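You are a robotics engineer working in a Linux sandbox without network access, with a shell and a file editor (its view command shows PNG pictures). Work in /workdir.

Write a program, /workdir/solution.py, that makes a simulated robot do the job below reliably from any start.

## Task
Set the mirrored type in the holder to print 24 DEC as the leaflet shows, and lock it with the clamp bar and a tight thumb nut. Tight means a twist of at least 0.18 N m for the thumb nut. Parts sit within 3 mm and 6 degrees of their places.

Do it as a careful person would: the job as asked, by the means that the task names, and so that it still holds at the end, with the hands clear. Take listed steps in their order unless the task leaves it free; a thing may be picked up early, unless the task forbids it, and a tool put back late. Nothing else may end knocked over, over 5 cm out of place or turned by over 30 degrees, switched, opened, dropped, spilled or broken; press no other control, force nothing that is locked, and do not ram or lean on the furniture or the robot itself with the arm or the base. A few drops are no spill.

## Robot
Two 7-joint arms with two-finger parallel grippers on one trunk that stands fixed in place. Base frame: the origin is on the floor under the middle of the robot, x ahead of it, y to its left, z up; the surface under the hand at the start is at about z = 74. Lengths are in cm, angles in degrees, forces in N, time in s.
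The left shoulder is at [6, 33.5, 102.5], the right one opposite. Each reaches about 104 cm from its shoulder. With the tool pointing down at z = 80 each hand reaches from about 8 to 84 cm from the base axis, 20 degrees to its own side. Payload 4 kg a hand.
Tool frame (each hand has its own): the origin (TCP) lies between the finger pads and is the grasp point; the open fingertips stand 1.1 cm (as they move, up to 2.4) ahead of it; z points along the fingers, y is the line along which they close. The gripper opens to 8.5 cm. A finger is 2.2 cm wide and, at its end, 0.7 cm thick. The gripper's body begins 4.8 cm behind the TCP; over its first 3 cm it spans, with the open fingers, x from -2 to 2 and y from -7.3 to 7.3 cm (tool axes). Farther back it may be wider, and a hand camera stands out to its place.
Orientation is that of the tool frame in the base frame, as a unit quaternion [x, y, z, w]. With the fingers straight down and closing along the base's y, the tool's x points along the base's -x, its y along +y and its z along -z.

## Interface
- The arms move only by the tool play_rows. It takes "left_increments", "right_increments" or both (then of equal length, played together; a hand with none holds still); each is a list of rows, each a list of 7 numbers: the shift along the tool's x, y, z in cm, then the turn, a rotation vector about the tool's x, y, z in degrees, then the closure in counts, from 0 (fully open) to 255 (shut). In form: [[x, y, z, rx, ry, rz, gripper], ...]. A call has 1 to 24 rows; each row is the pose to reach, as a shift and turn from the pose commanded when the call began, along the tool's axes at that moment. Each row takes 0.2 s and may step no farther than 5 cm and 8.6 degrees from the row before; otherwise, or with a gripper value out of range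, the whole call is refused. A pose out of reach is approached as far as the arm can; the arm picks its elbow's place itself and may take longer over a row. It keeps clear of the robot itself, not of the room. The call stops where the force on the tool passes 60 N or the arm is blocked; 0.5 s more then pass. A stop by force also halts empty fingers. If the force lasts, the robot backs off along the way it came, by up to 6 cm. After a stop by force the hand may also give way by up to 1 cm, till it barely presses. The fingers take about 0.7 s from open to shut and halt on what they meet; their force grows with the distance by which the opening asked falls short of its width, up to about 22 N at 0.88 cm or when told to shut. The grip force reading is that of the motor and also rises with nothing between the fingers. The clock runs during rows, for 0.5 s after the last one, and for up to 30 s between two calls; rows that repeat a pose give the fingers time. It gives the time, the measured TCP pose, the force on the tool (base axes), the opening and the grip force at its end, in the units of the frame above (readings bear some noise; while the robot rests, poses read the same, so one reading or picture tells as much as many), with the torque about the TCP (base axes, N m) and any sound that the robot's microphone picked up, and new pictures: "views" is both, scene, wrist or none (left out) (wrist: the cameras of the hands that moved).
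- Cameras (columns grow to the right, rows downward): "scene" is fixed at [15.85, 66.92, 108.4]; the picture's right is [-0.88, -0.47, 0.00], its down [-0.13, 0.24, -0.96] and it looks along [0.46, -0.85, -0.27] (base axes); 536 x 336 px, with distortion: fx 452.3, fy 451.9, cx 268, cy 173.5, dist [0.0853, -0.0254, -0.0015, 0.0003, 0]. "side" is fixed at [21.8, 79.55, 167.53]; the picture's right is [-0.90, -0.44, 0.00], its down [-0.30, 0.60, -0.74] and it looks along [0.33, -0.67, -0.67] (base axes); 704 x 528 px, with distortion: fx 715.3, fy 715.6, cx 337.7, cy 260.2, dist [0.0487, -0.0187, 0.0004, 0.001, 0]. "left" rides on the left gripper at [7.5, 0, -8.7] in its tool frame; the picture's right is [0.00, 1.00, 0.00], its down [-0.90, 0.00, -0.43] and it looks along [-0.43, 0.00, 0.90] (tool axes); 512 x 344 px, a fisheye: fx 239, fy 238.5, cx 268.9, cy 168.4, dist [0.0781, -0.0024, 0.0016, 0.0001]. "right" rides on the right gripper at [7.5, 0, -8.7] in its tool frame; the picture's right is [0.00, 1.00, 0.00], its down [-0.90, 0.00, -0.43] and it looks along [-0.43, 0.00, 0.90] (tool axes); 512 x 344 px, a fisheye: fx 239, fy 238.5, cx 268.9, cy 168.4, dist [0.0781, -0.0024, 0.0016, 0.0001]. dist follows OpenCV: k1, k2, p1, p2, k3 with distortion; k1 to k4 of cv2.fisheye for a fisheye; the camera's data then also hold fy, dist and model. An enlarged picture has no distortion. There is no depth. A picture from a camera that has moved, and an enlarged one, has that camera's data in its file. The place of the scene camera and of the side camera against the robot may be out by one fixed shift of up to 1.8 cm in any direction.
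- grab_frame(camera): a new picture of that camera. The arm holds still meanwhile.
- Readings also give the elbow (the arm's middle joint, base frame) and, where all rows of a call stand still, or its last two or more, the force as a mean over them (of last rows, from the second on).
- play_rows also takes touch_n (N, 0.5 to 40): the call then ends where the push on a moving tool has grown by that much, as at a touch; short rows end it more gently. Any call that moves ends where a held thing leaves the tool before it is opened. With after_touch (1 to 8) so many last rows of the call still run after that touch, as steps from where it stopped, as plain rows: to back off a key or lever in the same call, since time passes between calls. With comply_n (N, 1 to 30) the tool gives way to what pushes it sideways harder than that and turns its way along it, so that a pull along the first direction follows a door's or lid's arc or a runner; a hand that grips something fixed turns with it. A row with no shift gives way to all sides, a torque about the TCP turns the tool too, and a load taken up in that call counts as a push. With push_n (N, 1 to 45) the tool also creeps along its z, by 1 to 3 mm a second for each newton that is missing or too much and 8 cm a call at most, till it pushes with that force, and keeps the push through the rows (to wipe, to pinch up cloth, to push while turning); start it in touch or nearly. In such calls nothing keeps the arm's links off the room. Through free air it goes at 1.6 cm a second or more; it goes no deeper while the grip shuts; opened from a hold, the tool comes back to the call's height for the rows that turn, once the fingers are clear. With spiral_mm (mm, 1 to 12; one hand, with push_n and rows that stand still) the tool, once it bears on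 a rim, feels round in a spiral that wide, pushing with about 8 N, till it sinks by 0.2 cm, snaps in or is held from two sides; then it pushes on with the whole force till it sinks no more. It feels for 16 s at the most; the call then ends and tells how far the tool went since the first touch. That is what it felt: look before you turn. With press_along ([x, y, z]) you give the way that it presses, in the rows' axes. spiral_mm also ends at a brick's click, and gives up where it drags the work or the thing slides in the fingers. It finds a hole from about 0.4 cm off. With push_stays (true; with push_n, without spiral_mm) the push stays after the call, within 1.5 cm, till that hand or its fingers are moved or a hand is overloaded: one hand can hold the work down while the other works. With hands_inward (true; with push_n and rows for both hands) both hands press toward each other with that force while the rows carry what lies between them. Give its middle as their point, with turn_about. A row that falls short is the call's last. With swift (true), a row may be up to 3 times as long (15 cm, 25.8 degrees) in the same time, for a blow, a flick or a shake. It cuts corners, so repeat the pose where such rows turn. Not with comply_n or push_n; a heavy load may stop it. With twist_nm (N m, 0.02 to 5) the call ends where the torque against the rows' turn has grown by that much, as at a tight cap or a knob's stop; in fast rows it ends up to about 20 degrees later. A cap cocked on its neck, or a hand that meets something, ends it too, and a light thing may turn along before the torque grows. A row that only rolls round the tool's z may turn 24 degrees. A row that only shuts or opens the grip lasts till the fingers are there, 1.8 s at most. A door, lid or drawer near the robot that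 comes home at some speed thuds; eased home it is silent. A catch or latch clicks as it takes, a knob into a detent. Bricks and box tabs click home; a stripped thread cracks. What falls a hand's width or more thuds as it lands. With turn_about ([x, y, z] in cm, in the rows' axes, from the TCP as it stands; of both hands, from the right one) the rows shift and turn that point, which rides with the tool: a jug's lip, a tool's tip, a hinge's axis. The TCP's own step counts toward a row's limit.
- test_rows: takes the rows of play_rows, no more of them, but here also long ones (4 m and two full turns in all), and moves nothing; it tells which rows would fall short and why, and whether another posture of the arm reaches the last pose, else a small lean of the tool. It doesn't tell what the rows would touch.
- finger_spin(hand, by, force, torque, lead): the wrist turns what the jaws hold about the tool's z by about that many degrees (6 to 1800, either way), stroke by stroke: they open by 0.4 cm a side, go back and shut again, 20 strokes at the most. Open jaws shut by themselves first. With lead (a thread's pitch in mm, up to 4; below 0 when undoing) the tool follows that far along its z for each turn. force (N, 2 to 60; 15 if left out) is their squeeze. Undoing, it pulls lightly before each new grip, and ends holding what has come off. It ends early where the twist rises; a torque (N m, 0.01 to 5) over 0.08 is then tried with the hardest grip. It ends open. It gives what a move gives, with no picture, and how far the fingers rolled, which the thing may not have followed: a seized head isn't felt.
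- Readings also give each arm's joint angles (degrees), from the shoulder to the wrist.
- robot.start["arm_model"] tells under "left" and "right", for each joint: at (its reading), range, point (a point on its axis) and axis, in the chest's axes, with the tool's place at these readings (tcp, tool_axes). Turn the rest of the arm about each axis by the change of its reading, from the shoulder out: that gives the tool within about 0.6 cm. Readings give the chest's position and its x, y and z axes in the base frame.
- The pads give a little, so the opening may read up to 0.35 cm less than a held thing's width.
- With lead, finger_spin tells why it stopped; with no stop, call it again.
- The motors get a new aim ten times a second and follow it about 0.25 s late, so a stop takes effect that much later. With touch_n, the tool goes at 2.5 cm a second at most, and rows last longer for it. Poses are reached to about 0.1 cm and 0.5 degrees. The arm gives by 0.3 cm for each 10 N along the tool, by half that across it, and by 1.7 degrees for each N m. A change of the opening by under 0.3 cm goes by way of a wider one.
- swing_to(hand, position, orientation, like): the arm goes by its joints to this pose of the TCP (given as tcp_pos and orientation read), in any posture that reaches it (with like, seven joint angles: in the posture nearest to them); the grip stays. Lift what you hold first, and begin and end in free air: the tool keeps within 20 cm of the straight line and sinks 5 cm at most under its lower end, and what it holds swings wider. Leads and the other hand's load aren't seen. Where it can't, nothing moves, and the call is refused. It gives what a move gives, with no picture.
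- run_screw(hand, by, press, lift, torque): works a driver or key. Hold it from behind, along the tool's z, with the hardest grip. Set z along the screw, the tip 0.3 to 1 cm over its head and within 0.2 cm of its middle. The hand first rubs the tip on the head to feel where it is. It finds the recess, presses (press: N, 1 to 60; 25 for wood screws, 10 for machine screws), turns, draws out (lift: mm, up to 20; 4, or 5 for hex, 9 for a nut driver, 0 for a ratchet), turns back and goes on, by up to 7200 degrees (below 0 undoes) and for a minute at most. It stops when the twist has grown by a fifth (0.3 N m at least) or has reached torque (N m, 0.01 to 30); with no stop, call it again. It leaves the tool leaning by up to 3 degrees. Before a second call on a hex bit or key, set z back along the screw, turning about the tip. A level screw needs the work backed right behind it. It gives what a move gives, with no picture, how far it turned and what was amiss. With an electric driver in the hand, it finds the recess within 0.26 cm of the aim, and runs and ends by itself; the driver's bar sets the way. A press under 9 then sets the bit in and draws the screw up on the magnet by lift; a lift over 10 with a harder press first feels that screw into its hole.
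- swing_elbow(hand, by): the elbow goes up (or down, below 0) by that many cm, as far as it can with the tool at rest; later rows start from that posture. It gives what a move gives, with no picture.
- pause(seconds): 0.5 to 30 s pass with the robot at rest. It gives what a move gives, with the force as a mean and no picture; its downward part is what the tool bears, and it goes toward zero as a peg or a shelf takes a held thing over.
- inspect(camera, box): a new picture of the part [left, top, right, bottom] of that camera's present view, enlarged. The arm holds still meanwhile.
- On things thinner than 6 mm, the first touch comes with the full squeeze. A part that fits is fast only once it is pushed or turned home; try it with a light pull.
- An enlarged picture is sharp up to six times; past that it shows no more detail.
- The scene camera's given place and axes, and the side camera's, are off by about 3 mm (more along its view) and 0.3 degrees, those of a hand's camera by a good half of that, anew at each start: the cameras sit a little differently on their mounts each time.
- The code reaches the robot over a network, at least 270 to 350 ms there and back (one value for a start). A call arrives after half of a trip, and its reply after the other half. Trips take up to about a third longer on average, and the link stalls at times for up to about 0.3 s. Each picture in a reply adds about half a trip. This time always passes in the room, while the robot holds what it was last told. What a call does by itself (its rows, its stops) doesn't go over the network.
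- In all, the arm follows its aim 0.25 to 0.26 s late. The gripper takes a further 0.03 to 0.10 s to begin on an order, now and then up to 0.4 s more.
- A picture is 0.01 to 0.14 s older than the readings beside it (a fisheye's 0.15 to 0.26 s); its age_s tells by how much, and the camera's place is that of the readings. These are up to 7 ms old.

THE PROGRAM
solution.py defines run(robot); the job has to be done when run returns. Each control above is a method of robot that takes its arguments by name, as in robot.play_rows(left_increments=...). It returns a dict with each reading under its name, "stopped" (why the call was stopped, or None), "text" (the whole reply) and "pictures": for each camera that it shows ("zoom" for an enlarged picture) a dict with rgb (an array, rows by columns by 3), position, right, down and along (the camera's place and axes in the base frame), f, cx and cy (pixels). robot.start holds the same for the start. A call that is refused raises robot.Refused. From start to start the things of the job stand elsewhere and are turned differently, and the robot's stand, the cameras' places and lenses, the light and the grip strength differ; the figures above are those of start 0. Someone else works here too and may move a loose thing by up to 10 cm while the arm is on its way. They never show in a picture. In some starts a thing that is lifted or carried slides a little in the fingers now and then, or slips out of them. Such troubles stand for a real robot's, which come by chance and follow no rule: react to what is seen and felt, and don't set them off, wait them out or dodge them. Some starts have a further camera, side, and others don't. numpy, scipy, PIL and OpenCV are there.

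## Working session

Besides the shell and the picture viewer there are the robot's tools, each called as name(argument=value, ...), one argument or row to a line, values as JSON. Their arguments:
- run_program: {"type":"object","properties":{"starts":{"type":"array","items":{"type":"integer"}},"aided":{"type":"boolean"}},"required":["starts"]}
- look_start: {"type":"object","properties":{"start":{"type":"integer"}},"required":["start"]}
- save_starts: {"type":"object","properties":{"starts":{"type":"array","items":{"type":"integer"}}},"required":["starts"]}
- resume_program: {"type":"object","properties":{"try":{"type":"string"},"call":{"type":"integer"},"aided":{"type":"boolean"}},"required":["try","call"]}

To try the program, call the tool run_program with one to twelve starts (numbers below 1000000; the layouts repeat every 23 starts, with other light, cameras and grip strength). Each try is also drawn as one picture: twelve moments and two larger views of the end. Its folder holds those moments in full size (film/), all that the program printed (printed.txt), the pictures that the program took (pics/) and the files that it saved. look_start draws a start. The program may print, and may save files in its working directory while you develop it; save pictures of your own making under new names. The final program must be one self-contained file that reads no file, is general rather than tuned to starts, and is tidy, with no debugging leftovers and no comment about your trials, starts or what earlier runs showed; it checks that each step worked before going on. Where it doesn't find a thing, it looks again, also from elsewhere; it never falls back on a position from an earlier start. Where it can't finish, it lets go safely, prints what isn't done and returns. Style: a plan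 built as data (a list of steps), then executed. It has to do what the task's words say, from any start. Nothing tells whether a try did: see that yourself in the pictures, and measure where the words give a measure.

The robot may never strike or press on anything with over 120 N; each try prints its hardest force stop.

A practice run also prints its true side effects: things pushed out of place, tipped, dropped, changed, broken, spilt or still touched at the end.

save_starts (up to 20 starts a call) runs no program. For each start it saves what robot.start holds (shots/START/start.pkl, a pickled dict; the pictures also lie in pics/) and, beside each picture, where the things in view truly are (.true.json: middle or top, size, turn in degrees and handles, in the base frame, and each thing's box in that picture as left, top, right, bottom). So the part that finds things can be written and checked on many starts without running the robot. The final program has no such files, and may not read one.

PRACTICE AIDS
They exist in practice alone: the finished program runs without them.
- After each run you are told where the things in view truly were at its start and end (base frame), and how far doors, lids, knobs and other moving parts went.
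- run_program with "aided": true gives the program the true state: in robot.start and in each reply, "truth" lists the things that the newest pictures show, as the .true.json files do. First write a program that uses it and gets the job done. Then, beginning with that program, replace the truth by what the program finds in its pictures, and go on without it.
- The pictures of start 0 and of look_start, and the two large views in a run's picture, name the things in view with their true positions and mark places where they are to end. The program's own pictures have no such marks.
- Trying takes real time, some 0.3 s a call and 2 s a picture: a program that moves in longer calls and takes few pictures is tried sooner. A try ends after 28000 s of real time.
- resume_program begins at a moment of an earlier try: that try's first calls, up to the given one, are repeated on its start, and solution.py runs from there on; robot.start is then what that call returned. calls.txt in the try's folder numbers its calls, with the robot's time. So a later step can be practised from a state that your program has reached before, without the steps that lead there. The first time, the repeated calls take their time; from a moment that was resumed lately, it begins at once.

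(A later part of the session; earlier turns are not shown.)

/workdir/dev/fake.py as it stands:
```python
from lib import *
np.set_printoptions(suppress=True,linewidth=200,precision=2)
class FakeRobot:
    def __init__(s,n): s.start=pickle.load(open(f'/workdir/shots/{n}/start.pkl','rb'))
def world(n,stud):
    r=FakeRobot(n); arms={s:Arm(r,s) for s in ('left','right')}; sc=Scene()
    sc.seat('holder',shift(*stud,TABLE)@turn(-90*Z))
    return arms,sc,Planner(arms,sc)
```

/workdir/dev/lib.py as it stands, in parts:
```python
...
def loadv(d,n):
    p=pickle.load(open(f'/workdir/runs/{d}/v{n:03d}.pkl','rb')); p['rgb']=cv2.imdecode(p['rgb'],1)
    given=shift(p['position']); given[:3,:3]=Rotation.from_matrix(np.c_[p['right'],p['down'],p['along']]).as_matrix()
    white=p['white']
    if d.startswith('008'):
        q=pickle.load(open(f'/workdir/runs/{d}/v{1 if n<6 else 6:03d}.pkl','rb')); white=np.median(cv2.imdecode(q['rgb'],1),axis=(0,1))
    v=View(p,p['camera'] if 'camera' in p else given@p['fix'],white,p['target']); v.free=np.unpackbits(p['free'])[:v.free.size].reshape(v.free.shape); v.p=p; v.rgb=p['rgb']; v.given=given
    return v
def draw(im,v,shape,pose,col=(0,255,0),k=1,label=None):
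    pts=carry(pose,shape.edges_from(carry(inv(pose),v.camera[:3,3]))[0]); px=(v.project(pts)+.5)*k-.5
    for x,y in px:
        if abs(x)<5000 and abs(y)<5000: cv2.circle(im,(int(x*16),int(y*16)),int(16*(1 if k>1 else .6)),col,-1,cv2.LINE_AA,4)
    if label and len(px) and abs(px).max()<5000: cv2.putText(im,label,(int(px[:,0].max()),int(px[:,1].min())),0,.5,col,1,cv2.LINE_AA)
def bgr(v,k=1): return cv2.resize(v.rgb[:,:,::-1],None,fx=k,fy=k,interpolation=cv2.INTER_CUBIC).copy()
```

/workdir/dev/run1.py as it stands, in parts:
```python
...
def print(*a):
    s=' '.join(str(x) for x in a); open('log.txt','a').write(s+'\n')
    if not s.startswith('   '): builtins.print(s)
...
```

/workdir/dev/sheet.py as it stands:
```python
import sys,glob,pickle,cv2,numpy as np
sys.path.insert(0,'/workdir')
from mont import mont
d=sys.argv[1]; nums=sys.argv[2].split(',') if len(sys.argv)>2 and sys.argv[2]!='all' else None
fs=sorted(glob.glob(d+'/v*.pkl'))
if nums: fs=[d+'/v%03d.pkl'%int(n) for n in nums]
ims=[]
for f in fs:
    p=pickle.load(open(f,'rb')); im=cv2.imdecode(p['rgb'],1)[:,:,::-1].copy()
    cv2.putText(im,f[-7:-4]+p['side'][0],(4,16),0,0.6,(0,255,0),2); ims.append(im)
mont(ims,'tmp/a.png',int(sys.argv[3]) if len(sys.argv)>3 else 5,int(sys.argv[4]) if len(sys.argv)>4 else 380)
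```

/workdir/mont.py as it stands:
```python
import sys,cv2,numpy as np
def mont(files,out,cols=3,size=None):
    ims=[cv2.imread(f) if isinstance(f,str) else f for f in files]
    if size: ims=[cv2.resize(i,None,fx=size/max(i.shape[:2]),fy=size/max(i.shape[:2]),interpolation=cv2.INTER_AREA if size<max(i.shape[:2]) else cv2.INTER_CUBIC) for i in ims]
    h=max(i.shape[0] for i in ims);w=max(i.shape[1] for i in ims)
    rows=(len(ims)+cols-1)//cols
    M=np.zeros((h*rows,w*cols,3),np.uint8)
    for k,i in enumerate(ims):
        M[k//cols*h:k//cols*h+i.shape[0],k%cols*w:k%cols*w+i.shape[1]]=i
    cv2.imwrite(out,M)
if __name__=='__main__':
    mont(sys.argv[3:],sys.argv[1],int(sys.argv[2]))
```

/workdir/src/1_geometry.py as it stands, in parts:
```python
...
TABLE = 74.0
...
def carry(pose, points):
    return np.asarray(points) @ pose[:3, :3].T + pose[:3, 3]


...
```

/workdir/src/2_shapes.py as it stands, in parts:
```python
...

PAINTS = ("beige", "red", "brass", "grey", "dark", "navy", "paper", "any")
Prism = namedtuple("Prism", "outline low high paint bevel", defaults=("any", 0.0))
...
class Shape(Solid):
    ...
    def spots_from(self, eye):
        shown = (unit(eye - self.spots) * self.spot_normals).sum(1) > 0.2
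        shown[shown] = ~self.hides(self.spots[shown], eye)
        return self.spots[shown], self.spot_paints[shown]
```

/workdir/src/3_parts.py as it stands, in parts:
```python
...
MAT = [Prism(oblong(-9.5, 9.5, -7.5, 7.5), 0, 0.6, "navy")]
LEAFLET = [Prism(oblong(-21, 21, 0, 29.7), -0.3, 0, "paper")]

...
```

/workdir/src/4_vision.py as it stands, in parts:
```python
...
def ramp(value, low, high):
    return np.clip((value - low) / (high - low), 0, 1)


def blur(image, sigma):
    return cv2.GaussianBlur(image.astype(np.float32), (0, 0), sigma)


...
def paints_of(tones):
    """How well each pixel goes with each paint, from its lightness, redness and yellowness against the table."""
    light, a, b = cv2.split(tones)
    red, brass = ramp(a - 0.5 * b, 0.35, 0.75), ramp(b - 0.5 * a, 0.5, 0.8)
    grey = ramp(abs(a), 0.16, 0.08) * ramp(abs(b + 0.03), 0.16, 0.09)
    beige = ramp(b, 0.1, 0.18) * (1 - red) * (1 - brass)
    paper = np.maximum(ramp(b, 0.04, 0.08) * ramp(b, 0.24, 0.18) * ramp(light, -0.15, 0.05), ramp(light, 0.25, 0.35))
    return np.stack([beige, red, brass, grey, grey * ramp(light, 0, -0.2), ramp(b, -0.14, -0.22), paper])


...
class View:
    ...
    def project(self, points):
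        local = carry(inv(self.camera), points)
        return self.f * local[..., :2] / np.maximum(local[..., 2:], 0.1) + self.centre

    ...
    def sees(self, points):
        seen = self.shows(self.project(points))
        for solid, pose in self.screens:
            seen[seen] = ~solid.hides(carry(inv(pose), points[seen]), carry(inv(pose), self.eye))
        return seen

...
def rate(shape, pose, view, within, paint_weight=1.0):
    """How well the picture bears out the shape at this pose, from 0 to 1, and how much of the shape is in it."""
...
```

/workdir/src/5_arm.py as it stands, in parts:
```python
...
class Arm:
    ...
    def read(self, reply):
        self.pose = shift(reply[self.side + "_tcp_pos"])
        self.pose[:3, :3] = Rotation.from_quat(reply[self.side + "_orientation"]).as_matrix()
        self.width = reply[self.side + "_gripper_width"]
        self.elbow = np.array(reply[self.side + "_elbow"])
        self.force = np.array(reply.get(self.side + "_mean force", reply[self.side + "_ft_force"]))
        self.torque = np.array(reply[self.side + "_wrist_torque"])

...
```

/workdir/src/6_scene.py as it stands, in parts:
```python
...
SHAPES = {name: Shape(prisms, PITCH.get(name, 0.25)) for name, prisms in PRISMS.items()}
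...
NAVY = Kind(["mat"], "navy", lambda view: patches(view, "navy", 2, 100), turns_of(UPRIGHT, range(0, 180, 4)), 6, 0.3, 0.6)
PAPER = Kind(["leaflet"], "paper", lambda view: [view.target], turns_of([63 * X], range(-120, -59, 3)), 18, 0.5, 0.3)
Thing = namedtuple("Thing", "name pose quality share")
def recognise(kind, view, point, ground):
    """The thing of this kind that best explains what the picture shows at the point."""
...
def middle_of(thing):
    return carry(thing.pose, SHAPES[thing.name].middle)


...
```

run_program(
  starts=[7,9,10,4],
)

```text
start 7: the program ran to its end; ended at 25 s after 14 calls; force stops 0; side effects: none; picture: runs/018_start7/film.png
truly, at the start (base frame, cm): letter c block middle [47.1, 15.9, 75.5], turned 77.0 degrees; letter d block middle [74.6, 12.2, 75.5], turned 29.0 degrees; letter e block middle [65.5, 9.3, 75.5], turned -14.0 degrees; figure two block middle [74.8, -7.1, 75.5], turned 86.0 degrees; blank spacer middle [64.8, -16.6, 75.8], turned 99.0 degrees; figure four block middle [48.1, -2.0, 75.5], turned 149.0 degrees; clamp bar middle [61.7, 15.3, 74.5], turned 5.0 degrees; thumb nut middle [61.6, -33.0, 75.3], turned 12.0 degrees; figure five block middle [55.3, -16.5, 76.1], turned -87.0 degrees; figure six block middle [61.9, -25.5, 76.1], turned -85.0 degrees; letter n block middle [55.3, 33.5, 76.1], turned -87.0 degrees; letter a block middle [55.3, 21.5, 76.1], turned -88.0 degrees; leaflet middle [89.1, 0.4, 87.3], turned -87.0 degrees
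truly, at the end (base frame, cm): letter c block middle [47.1, 15.9, 75.5], turned 77.0 degrees; letter d block middle [74.6, 12.2, 75.5], turned 29.0 degrees; letter e block middle [65.5, 9.3, 75.5], turned -14.0 degrees; figure two block middle [74.8, -7.1, 75.5], turned 86.0 degrees; blank spacer middle [64.8, -16.6, 75.8], turned 99.0 degrees; figure four block middle [48.1, -2.0, 75.5], turned 149.0 degrees; clamp bar middle [61.7, 15.3, 74.5], turned 5.0 degrees; thumb nut middle [61.6, -33.0, 75.3], turned 12.0 degrees; letter a block middle [55.3, 21.5, 76.1], turned -88.0 degrees; figure six block middle [61.9, -25.5, 76.1], turned -85.0 degrees; letter n block middle [55.3, 33.5, 76.1], turned -87.0 degrees; figure five block middle [55.3, -16.5, 76.1], turned -87.0 degrees; leaflet middle [89.1, 0.4, 87.3], turned -87.0 degrees
Stopping: the leaflet is not to be seen.
Not done: look over the left side; look over the right side; set the 2 in the holder; set the 4 in the holder; set the spacer in the holder; set the D in the holder; set the E in the holder; set the C in the holder; lay on the clamp bar; tighten the thumb nut; take the left hand clear; take the right hand clear.
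cpu 5

start 9: the program ran to its end; ended at 889 s after 420 calls; force stops 0; side effects: none; picture: runs/018_start9/film.png
truly, at the start (base frame, cm): letter c block middle [70.1, 30.5, 75.5], turned -128.0 degrees; letter d block middle [43.4, 16.6, 75.5], turned -97.0 degrees; letter e block middle [53.9, 51.4, 75.5], turned 46.0 degrees; figure two block middle [40.1, -24.7, 75.5], turned 129.0 degrees; blank spacer middle [52.9, 1.7, 75.2], turned 170.0 degrees; figure four block middle [72.9, 3.2, 75.5], turned -161.0 degrees; clamp bar middle [51.6, 12.1, 74.5], turned -66.0 degrees; thumb nut middle [64.4, -1.2, 75.3], turned -72.0 degrees; letter n block middle [55.3, 43.5, 76.1], turned -87.0 degrees; letter a block middle [55.3, 31.5, 76.1], turned -88.0 degrees; figure five block middle [55.3, -6.5, 76.1], turned -87.0 degrees; figure six block middle [61.9, -15.5, 76.1], turned -85.0 degrees
truly, at the end (base frame, cm): letter c block middle [70.1, 30.5, 75.5], turned -128.0 degrees; letter d block middle [43.4, 16.6, 75.5], turned -97.0 degrees; letter e block middle [53.9, 51.4, 75.5], turned 46.0 degrees; figure two block middle [58.8, 6.9, 77.1], turned -90.0 degrees; blank spacer middle [58.4, 13.0, 77.3], turned -166.0 degrees; figure four block middle [58.8, 9.1, 77.1], turned -90.0 degrees; clamp bar middle [51.6, 12.1, 74.5], turned -66.0 degrees; thumb nut middle [64.4, -1.2, 75.3], turned -72.0 degrees; figure six block middle [61.9, -15.5, 76.1], turned -85.0 degrees; figure five block middle [55.3, -6.5, 76.1], turned -87.0 degrees; letter n block middle [55.3, 43.5, 76.1], turned -87.0 degrees; letter a block middle [55.3, 31.5, 76.1], turned -88.0 degrees
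DROP 2 [ 9.4 -6.4  6.3]
Trying again: 2 slipped out of the fingers.
DROP 4 [ 2.3 -3.7  6.6]
Trying again: 4 slipped out of the fingers.
DROP spacer [ 1.1 -2.5  6.2]
Trying again: spacer slipped out of the fingers.
Stopping: the box must be [left, top, right, bottom].
Not done: set the spacer in the holder; set the D in the holder; set the E in the holder; set the C in the holder; lay on the clamp bar; tighten the thumb nut; take the left hand clear; take the right hand clear.
cpu 193

start 10: the program ran to its end; ended at 26 s after 14 calls; force stops 0; side effects: none; picture: runs/018_start10/film.png
truly, at the start (base frame, cm): letter c block middle [69.7, 29.1, 75.5], turned -83.0 degrees; letter d block middle [73.4, 15.9, 75.5], turned 122.0 degrees; letter e block middle [77.8, 36.7, 75.5], turned -71.0 degrees; figure two block middle [67.8, -28.6, 75.5], turned 168.0 degrees; blank spacer middle [50.5, -18.4, 75.8], turned -8.0 degrees; figure four block middle [45.2, -1.4, 75.5], turned -36.0 degrees; clamp bar middle [70.9, 3.7, 74.5], turned -35.0 degrees; thumb nut middle [67.1, -14.5, 75.3], turned 134.0 degrees; figure five block middle [55.3, -16.5, 76.1], turned -87.0 degrees; figure six block middle [61.9, -25.5, 76.1], turned -85.0 degrees; letter a block middle [55.3, 21.5, 76.1], turned -88.0 degrees; letter n block middle [55.3, 33.5, 76.1], turned -87.0 degrees
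truly, at the end (base frame, cm): letter c block middle [69.7, 29.1, 75.5], turned -83.0 degrees; letter d block middle [73.4, 15.9, 75.5], turned 122.0 degrees; letter e block middle [77.8, 36.7, 75.5], turned -71.0 degrees; figure two block middle [67.8, -28.6, 75.5], turned 168.0 degrees; blank spacer middle [50.5, -18.4, 75.8], turned -8.0 degrees; figure four block middle [45.2, -1.4, 75.5], turned -36.0 degrees; clamp bar middle [70.9, 3.7, 74.5], turned -35.0 degrees; thumb nut middle [67.1, -14.5, 75.3], turned 134.0 degrees; letter a block middle [55.3, 21.5, 76.1], turned -88.0 degrees; figure six block middle [61.9, -25.5, 76.1], turned -85.0 degrees; letter n block middle [55.3, 33.5, 76.1], turned -87.0 degrees; figure five block middle [55.3, -16.5, 76.1], turned -87.0 degrees; leaflet middle [89.6, -3.2, 87.3], turned -92.0 degrees
Stopping: the leaflet is not to be seen.
Not done: look over the left side; look over the right side; set the 2 in the holder; set the 4 in the holder; set the spacer in the holder; set the D in the holder; set the E in the holder; set the C in the holder; lay on the clamp bar; tighten the thumb nut; take the left hand clear; take the right hand clear.
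cpu 5

start 4: the program ran to its end; ended at 3517 s after 1433 calls; force stops 0; side effects: none; picture: runs/018_start4/film.png
truly, at the start (base frame, cm): letter c block middle [69.1, 18.4, 76.1], turned -51.0 degrees; letter d block middle [58.7, 24.5, 75.1], turned 137.0 degrees; letter e block middle [75.1, 25.2, 76.1], turned -16.0 degrees; figure two block middle [64.7, -33.9, 76.1], turned 67.0 degrees; blank spacer middle [71.5, -22.0, 75.5], turned -89.0 degrees; figure four block middle [55.6, -15.3, 75.5], turned 68.0 degrees; clamp bar middle [80.5, -4.6, 74.5], turned -80.0 degrees; thumb nut middle [73.7, -43.1, 75.3], turned -14.0 degrees; letter n block middle [65.3, 23.5, 76.1], turned -87.0 degrees; letter a block middle [65.3, 11.5, 76.1], turned -88.0 degrees; figure five block middle [65.3, -26.5, 76.1], turned -87.0 degrees
truly, at the end (base frame, cm): letter c block middle [68.8, -2.1, 77.1], turned -90.0 degrees; letter d block middle [68.8, -6.5, 77.1], turned -90.0 degrees; letter e block middle [68.8, -4.3, 77.1], turned -90.0 degrees; figure two block middle [68.7, -13.1, 77.1], turned -90.0 degrees; blank spacer middle [68.8, -8.7, 76.8], turned -90.0 degrees; figure four block middle [68.8, -10.9, 77.1], turned -90.0 degrees; clamp bar middle [63.7, -4.4, 74.5], turned -95.0 degrees; thumb nut middle [73.7, -43.1, 75.3], turned -14.0 degrees; figure five block middle [65.2, -26.2, 76.1], turned -92.0 degrees; figure six block middle [71.9, -35.5, 76.1], turned -85.0 degrees; leaflet middle [99.3, -8.6, 87.3], turned -86.0 degrees; letter a block middle [65.3, 11.5, 76.1], turned -88.0 degrees; letter n block middle [65.3, 23.5, 76.1], turned -87.0 degrees
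DROP 2 [20.5 -6.9  7. ]
Trying again: 2 slipped out of the fingers.
Trying again: the right arm stopped on its way: stopped in row 19 (right hand): the held thing left the tool; the commanded pose is now the measured one.
DROP 4 [  5.7 -12.1   6.3]
Trying again: 4 slipped out of the fingers.
Trying again: 4 slipped out of the fingers.
DROP spacer [ 6.1 -1.5  6.5]
Trying again: spacer slipped out of the fingers.
DROP spacer [ -4.7 -18.7   6.4]
Trying again: spacer slipped out of the fingers.
DROP D [ -4.5 -10.4   6.6]
Trying again: D slipped out of the fingers.
DROP E [-15.6   0.1   7. ]
Trying again: E slipped out of the fingers.
DROP C [-13.3  -1.5   6.8]
Trying again: C slipped out of the fingers.
DROP bar [ 2.9 -0.1  7. ]
Trying again: bar slipped out of the fingers.
DROP bar [ -3.2 -10.1   6.4]
Trying again: bar slipped out of the fingers.
Trying again: no hand can take bar.
Trying again: the fingers did not close on bar.
Trying again: no hand can take bar.
Trying again: no hand can take bar.
Trying again: no hand can take bar.
Trying again: no hand can take bar.
Trying again: no hand can take bar.
Trying again: no hand can take bar.
Trying again: no hand can take bar.
Trying again: no hand can take bar.
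Trying again: no hand can take bar.
Trying again: no hand can take bar.
Trying again: no hand can take bar.
Trying again: no hand can take bar.
Trying again: no hand can take bar.
Trying again: no hand can take bar.
Trying again: no hand can take bar.
Trying again: no hand can take bar.
Trying again: no hand can take bar.
Trying again: no hand can take bar.
Trying again: no hand can take bar.
Trying again: no hand can take bar.
Trying again: no hand can take bar.
Trying again: no hand can take bar.
Trying again: no hand can take bar.
Trying again: no hand can take bar.
Trying again: no hand can take bar.
Trying again: no hand can take bar.
Trying again: no hand can take bar.
Not done: lay on the clamp bar; tighten the thumb nut; take the left hand clear; take the right hand clear.
cpu 1188
```

```bash
cd /workdir; cat runs/018_start7/log.txt runs/018_start10/log.txt | grep seen; grep -h "seen.*leaflet" runs/017*/log.txt runs/018_start[49]/log.txt runs/016*/log.txt; python dev/sheet.py runs/018_start7 2,3,4 3 420; cp tmp/a.png tmp/b.png; python dev/sheet.py runs/018_start10 2,3,4 3 420; python -c "
import cv2,numpy as np
cv2.imwrite('tmp/a.png',np.vstack([cv2.imread('tmp/b.png'),cv2.imread('tmp/a.png')]))"
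```

```text
   seen 2 leaflet [86.9  0.3 87.3] [ 50. -47. -77.] 0.22 0.93
   seen 3 leaflet [86.8  0.2 87.4] [ 50. -47. -77.] 0.23 0.99
   seen 4 leaflet [86.7  0.3 87.3] [ 50. -47. -77.] 0.26 1.0
Stopping: the leaflet is not to be seen.
   seen 2 leaflet [87.3 -3.3 87.7] [ 48. -50. -82.] 0.29 0.94
   seen 3 leaflet [87.4 -3.2 87.5] [ 48. -50. -82.] 0.28 0.96
   seen 4 leaflet [87.7  8.  87.7] [ 48. -51. -82.] 0.17 0.96
Stopping: the leaflet is not to be seen.
   seen 2 leaflet [85.8 -2.3 87.4] [ 49. -49. -80.] 0.35 0.96
   seen 3 leaflet [86.1 -2.1 87.4] [ 48. -50. -81.] 0.41 0.99
   seen 4 leaflet [85.7 -2.4 87.4] [ 49. -49. -80.] 0.34 1.0
   seen 2 leaflet [93.4 10.4 87.6] [ 49. -49. -80.] 0.48 0.79
   seen 2 leaflet [96.7 -8.7 87.4] [ 50. -47. -76.] 0.5 0.96
   seen 2 leaflet [91.6 -8.4 87.9] [ 48. -51. -82.] 0.46 0.97
   seen 2 leaflet [96.7 -8.7 87.4] [ 50. -47. -76.] 0.51 0.96
   seen 2 leaflet [87.7 14.6 87.5] [ 48. -50. -82.] 0.55 0.78
   seen 2 leaflet [85.8 -2.3 87.3] [ 49. -49. -80.] 0.36 0.96
   seen 3 leaflet [85.7 -2.3 87.5] [ 49. -49. -80.] 0.41 0.99
   seen 4 leaflet [85.7 -2.4 87.4] [ 49. -49. -80.] 0.35 1.0
   seen 2 leaflet [85.9 14.5 87.6] [ 50. -47. -76.] 0.55 0.79
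   seen 2 leaflet [96.7 -8.7 87.3] [ 50. -47. -76.] 0.51 0.96
```

View /workdir/tmp/a.png

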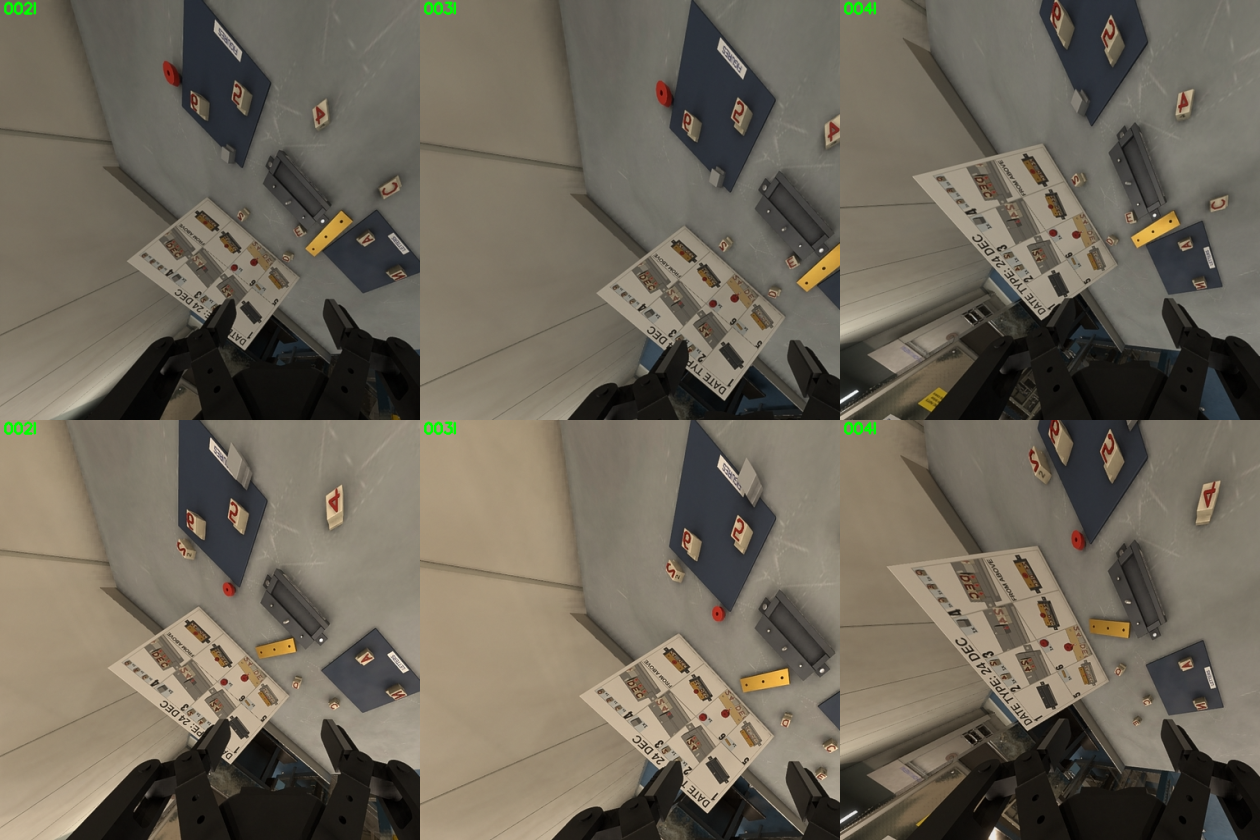

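```bash
cd /workdir/dev; cat > t17.py <<'EOF'
from fake import *
import re,os
ims=[]
for d in sorted(glob.glob('../runs/01[3-8]_*')):
    if not os.path.exists(d+'/log.txt'): continue
    for n in re.findall(r'seen (\d+) leaflet',open(d+'/log.txt').read()):
        v=loadv(os.path.basename(d),int(n)); t=recognise(PAPER,v,v.target,TABLE); sh=SHAPES['leaflet']
        sp,pa=sh.spots_from(carry(inv(t.pose),v.eye)); P=carry(t.pose,sp); px=v.project(P)[v.sees(P)].round().astype(int)
        print(d[8:],n,middle_of(t).round(1),'q %.2f edges %.2f'%(t.quality,rate(sh,t.pose,v,.3,0)[0]),'tones',np.percentile(v.tones[px[:,1],px[:,0]],[25,50,75],axis=0).T.astype(float).round(2).tolist())
        if d[8:11]=='018' and n in '23':
            im=bgr(v); draw(im,v,sh,t.pose); ims+= [im, cv2.cvtColor((v.paints[6]*255).astype(np.uint8),cv2.COLOR_GRAY2BGR)]
mont(ims,'../tmp/a.png',4,400)
EOF
python t17.py
```

```text
013_start6 2 [84.6 -5.1 87.7] q 0.33 edges 0.87 tones [[-0.17, 0.17, 0.26], [0.08, 0.08, 0.09], [0.06, 0.07, 0.1]]
013_start6 3 [84.7 -5.2 87.5] q 0.27 edges 0.78 tones [[-0.25, 0.09, 0.16], [0.07, 0.08, 0.09], [0.06, 0.07, 0.1]]
013_start6 4 [84.6  5.5 87.7] q 0.19 edges 0.74 tones [[-0.17, 0.07, 0.15], [0.06, 0.08, 0.08], [0.05, 0.06, 0.07]]
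014_start6 2 [84.6 -5.1 87.7] q 0.34 edges 0.88 tones [[-0.17, 0.17, 0.25], [0.09, 0.1, 0.11], [0.06, 0.07, 0.09]]
014_start6 3 [84.6 -5.2 87.6] q 0.28 edges 0.79 tones [[-0.26, 0.09, 0.16], [0.09, 0.1, 0.11], [0.06, 0.07, 0.09]]
014_start6 4 [84.7  5.6 87.7] q 0.18 edges 0.72 tones [[-0.22, 0.06, 0.13], [0.08, 0.09, 0.1], [0.05, 0.06, 0.07]]
015_start6 2 [84.5 -5.1 87.7] q 0.32 edges 0.87 tones [[-0.16, 0.18, 0.26], [0.07, 0.08, 0.09], [0.06, 0.07, 0.1]]
015_start6 3 [84.6 -5.2 87.6] q 0.27 edges 0.78 tones [[-0.28, 0.09, 0.15], [0.07, 0.08, 0.09], [0.06, 0.07, 0.1]]
015_start6 4 [84.7 -0.  87.3] q 0.19 edges 0.56 tones [[-0.29, 0.07, 0.13], [0.07, 0.08, 0.09], [0.06, 0.07, 0.08]]
016_start0 2 [85.8 -2.3 87.3] q 0.36 edges 0.88 tones [[-0.2, 0.17, 0.28], [0.08, 0.09, 0.12], [0.06, 0.07, 0.11]]
016_start0 3 [85.7 -2.3 87.5] q 0.41 edges 0.82 tones [[-0.14, 0.24, 0.32], [0.08, 0.09, 0.11], [0.06, 0.07, 0.1]]
016_start0 4 [85.7 -2.4 87.4] q 0.35 edges 0.87 tones [[-0.2, 0.16, 0.28], [0.08, 0.09, 0.11], [0.06, 0.07, 0.11]]
016_start11 2 [85.9 14.5 87.6] q 0.55 edges 0.95 tones [[-0.15, 0.22, 0.28], [0.08, 0.09, 0.12], [0.08, 0.09, 0.16]]
016_start4 2 [96.7 -8.7 87.3] q 0.51 edges 0.87 tones [[-0.14, 0.13, 0.22], [0.09, 0.09, 0.1], [0.08, 0.09, 0.11]]
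017_start0 2 [85.8 -2.3 87.4] q 0.35 edges 0.88 tones [[-0.19, 0.17, 0.27], [0.09, 0.09, 0.11], [0.06, 0.07, 0.1]]
017_start0 3 [86.1 -2.1 87.4] q 0.41 edges 0.81 tones [[-0.09, 0.25, 0.31], [0.08, 0.09, 0.11], [0.06, 0.07, 0.1]]
017_start0 4 [85.7 -2.4 87.4] q 0.34 edges 0.87 tones [[-0.2, 0.16, 0.27], [0.08, 0.09, 0.11], [0.06, 0.07, 0.11]]
017_start3 2 [93.4 10.4 87.6] q 0.48 edges 0.93 tones [[-0.11, 0.17, 0.26], [0.08, 0.08, 0.12], [0.07, 0.09, 0.13]]
017_start4 2 [96.7 -8.7 87.4] q 0.50 edges 0.87 tones [[-0.15, 0.14, 0.22], [0.09, 0.1, 0.1], [0.08, 0.09, 0.11]]
017_start5 2 [91.6 -8.4 87.9] q 0.46 edges 0.90 tones [[-0.12, 0.21, 0.3], [0.09, 0.09, 0.11], [0.07, 0.08, 0.1]]
018_start10 2 [87.3 -3.3 87.7] q 0.29 edges 0.89 tones [[-0.23, 0.15, 0.22], [0.08, 0.09, 0.12], [0.06, 0.07, 0.12]]
018_start10 3 [87.4 -3.2 87.5] q 0.28 edges 0.81 tones [[-0.18, 0.15, 0.22], [0.08, 0.08, 0.11], [0.06, 0.06, 0.11]]
018_start10 4 [87.7  8.  87.7] q 0.17 edges 0.75 tones [[-0.28, 0.08, 0.12], [0.06, 0.08, 0.09], [0.04, 0.06, 0.07]]
018_start4 2 [96.7 -8.7 87.4] q 0.51 edges 0.87 tones [[-0.12, 0.14, 0.23], [0.09, 0.1, 0.11], [0.08, 0.09, 0.11]]
018_start7 2 [86.9  0.3 87.3] q 0.22 edges 0.88 tones [[-0.31, 0.07, 0.16], [0.08, 0.09, 0.11], [0.05, 0.06, 0.11]]
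018_start7 3 [86.8  0.2 87.4] q 0.23 edges 0.82 tones [[-0.23, 0.14, 0.22], [0.08, 0.09, 0.1], [0.05, 0.06, 0.09]]
018_start7 4 [86.7  0.3 87.3] q 0.26 edges 0.86 tones [[-0.22, 0.15, 0.25], [0.08, 0.08, 0.11], [0.05, 0.07, 0.1]]
018_start9 2 [87.7 14.6 87.5] q 0.55 edges 0.95 tones [[0.0, 0.27, 0.34], [0.08, 0.09, 0.1], [0.05, 0.07, 0.1]]
```

View /workdir/tmp/a.png

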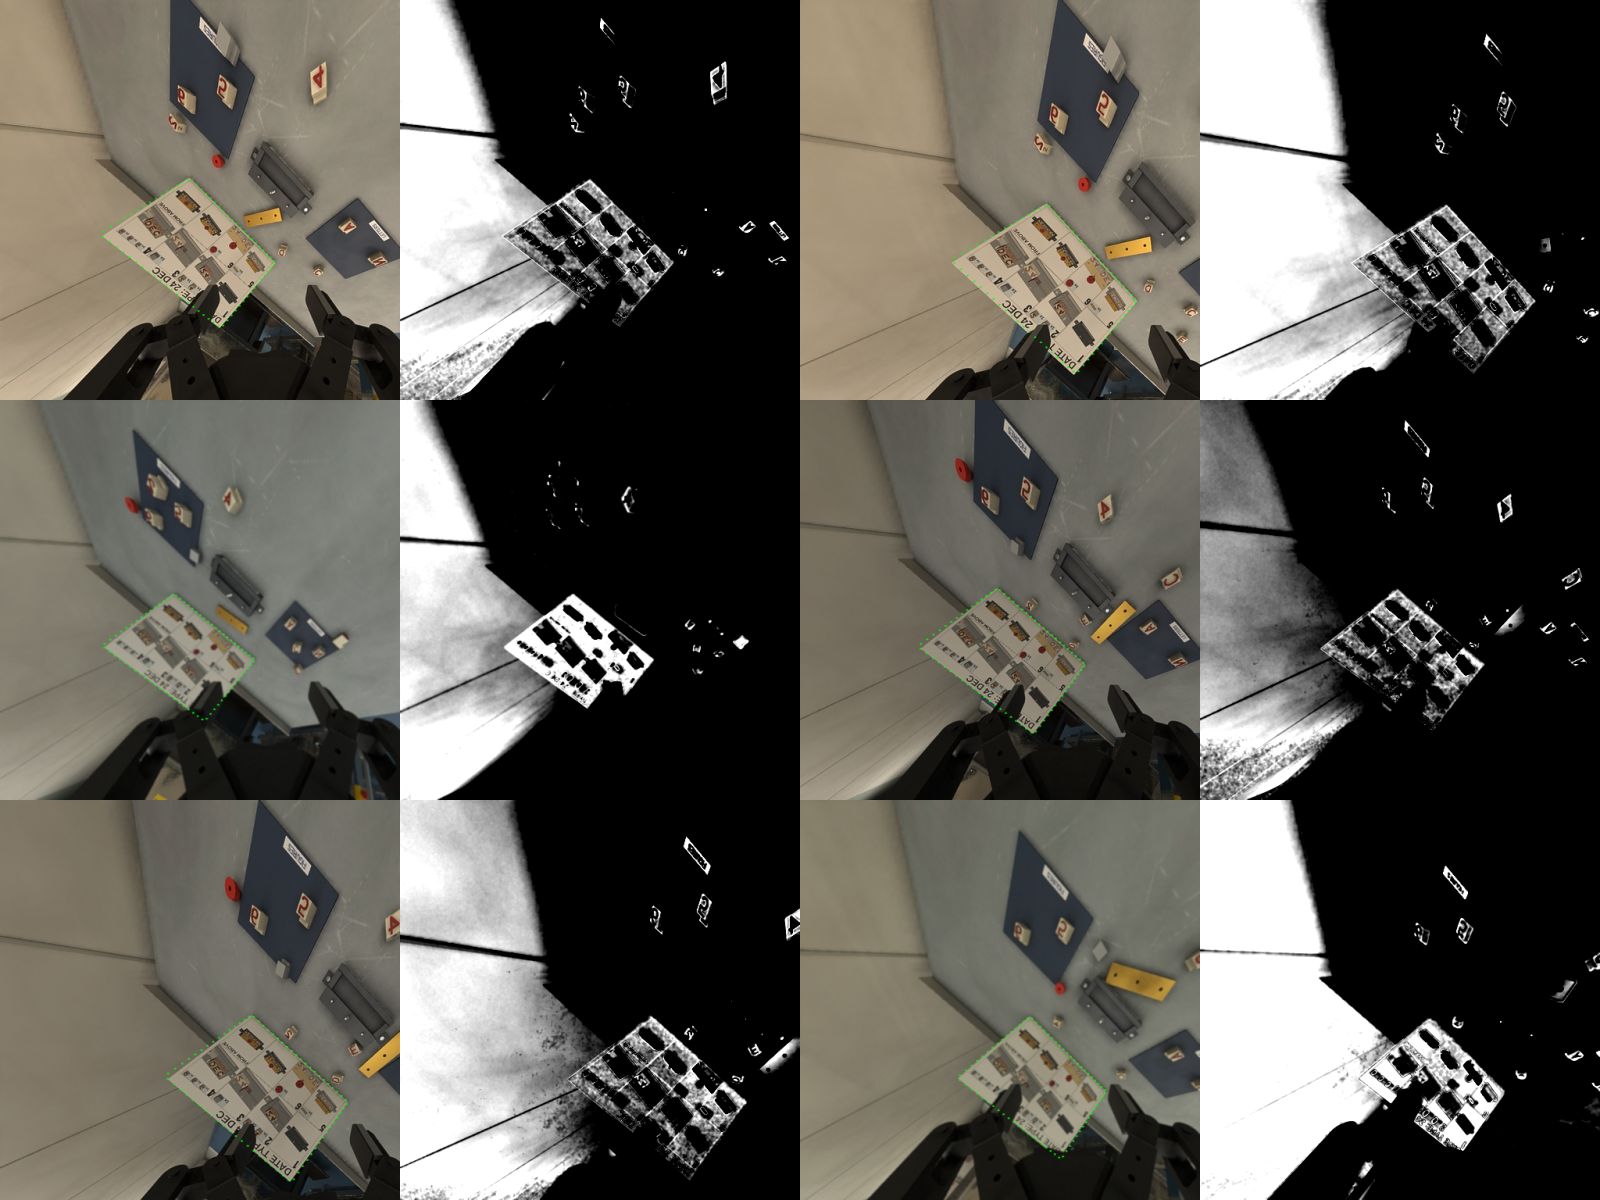

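```bash
cd /workdir; python - <<'EOF'
def sub(path, old, new):
    s=open(path).read()
    assert s.count(old)==1, (path, old, s.count(old))
    open(path,'w').write(s.replace(old,new))
sub('src/4_vision.py','''    paper = np.maximum(ramp(b, 0.04, 0.08) * ramp(b, 0.24, 0.18) * ramp(light, -0.15, 0.05), ramp(light, 0.25, 0.35))
''','''    printed = ramp(blur(abs(light - blur(light, 5)), 5), 0.02, 0.05)
''')
sub('src/4_vision.py','-0.22), paper])','-0.22), printed])')
sub('src/2_shapes.py','"navy", "paper", "any"','"navy", "print", "any"')
sub('src/3_parts.py','0, "paper")','0, "print")')
sub('src/6_scene.py','["leaflet"], "paper"','["leaflet"], "print"')
EOF
cd dev; python t17.py | cut -c1-70; python -c "
from lib import *
print(loadv('018_start7',2).size)"
```

```text
013_start6 2 [84.6 -5.1 87.7] q 0.87 edges 0.87 tones [[-0.17, 0.17, 0
013_start6 3 [84.7 -5.2 87.5] q 0.76 edges 0.78 tones [[-0.25, 0.09, 0
013_start6 4 [84.6  5.5 87.7] q 0.61 edges 0.74 tones [[-0.17, 0.07, 0
014_start6 2 [84.6 -5.1 87.7] q 0.87 edges 0.88 tones [[-0.17, 0.17, 0
014_start6 3 [84.6 -5.2 87.6] q 0.77 edges 0.79 tones [[-0.26, 0.09, 0
014_start6 4 [84.6  1.4 87.7] q 0.67 edges 0.71 tones [[-0.28, 0.06, 0
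015_start6 2 [84.5 -5.1 87.7] q 0.87 edges 0.87 tones [[-0.16, 0.18, 0
015_start6 3 [84.6 -5.2 87.6] q 0.77 edges 0.78 tones [[-0.28, 0.09, 0
015_start6 4 [84.7 -0.  87.3] q 0.53 edges 0.56 tones [[-0.29, 0.07, 0
016_start0 2 [85.8 -2.3 87.3] q 0.88 edges 0.88 tones [[-0.2, 0.17, 0.
016_start0 3 [85.7 -2.3 87.5] q 0.82 edges 0.82 tones [[-0.14, 0.23, 0
016_start0 4 [85.7 -2.4 87.4] q 0.86 edges 0.87 tones [[-0.2, 0.16, 0.
016_start11 2 [85.9 14.5 87.6] q 0.95 edges 0.95 tones [[-0.15, 0.22, 
016_start4 2 [96.7 -8.7 87.3] q 0.87 edges 0.87 tones [[-0.14, 0.13, 0
017_start0 2 [85.8 -2.3 87.4] q 0.88 edges 0.88 tones [[-0.19, 0.17, 0
017_start0 3 [85.7 -2.3 87.5] q 0.81 edges 0.82 tones [[-0.15, 0.24, 0
017_start0 4 [85.7 -2.4 87.4] q 0.85 edges 0.87 tones [[-0.2, 0.16, 0.
017_start3 2 [93.4 10.4 87.6] q 0.93 edges 0.93 tones [[-0.11, 0.17, 0
017_start4 2 [96.7 -8.7 87.4] q 0.87 edges 0.87 tones [[-0.15, 0.14, 0
017_start5 2 [91.6 -8.4 87.9] q 0.90 edges 0.90 tones [[-0.12, 0.21, 0
018_start10 2 [87.3 -3.3 87.7] q 0.89 edges 0.89 tones [[-0.23, 0.15, 
018_start10 3 [87.4 -3.2 87.5] q 0.81 edges 0.81 tones [[-0.18, 0.14, 
018_start10 4 [91.4  6.3 86.9] q 0.56 edges 0.57 tones [[-0.38, -0.01,
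018_start4 2 [96.7 -8.7 87.4] q 0.87 edges 0.87 tones [[-0.12, 0.14, 0
018_start7 2 [86.9  0.3 87.3] q 0.88 edges 0.88 tones [[-0.31, 0.07, 0
018_start7 3 [86.8  0.2 87.4] q 0.82 edges 0.82 tones [[-0.23, 0.15, 0
018_start7 4 [86.7  0.3 87.3] q 0.85 edges 0.86 tones [[-0.22, 0.15, 0
018_start9 2 [87.7 14.6 87.5] q 0.95 edges 0.95 tones [[0.0, 0.27, 0.3
[512 512]
```

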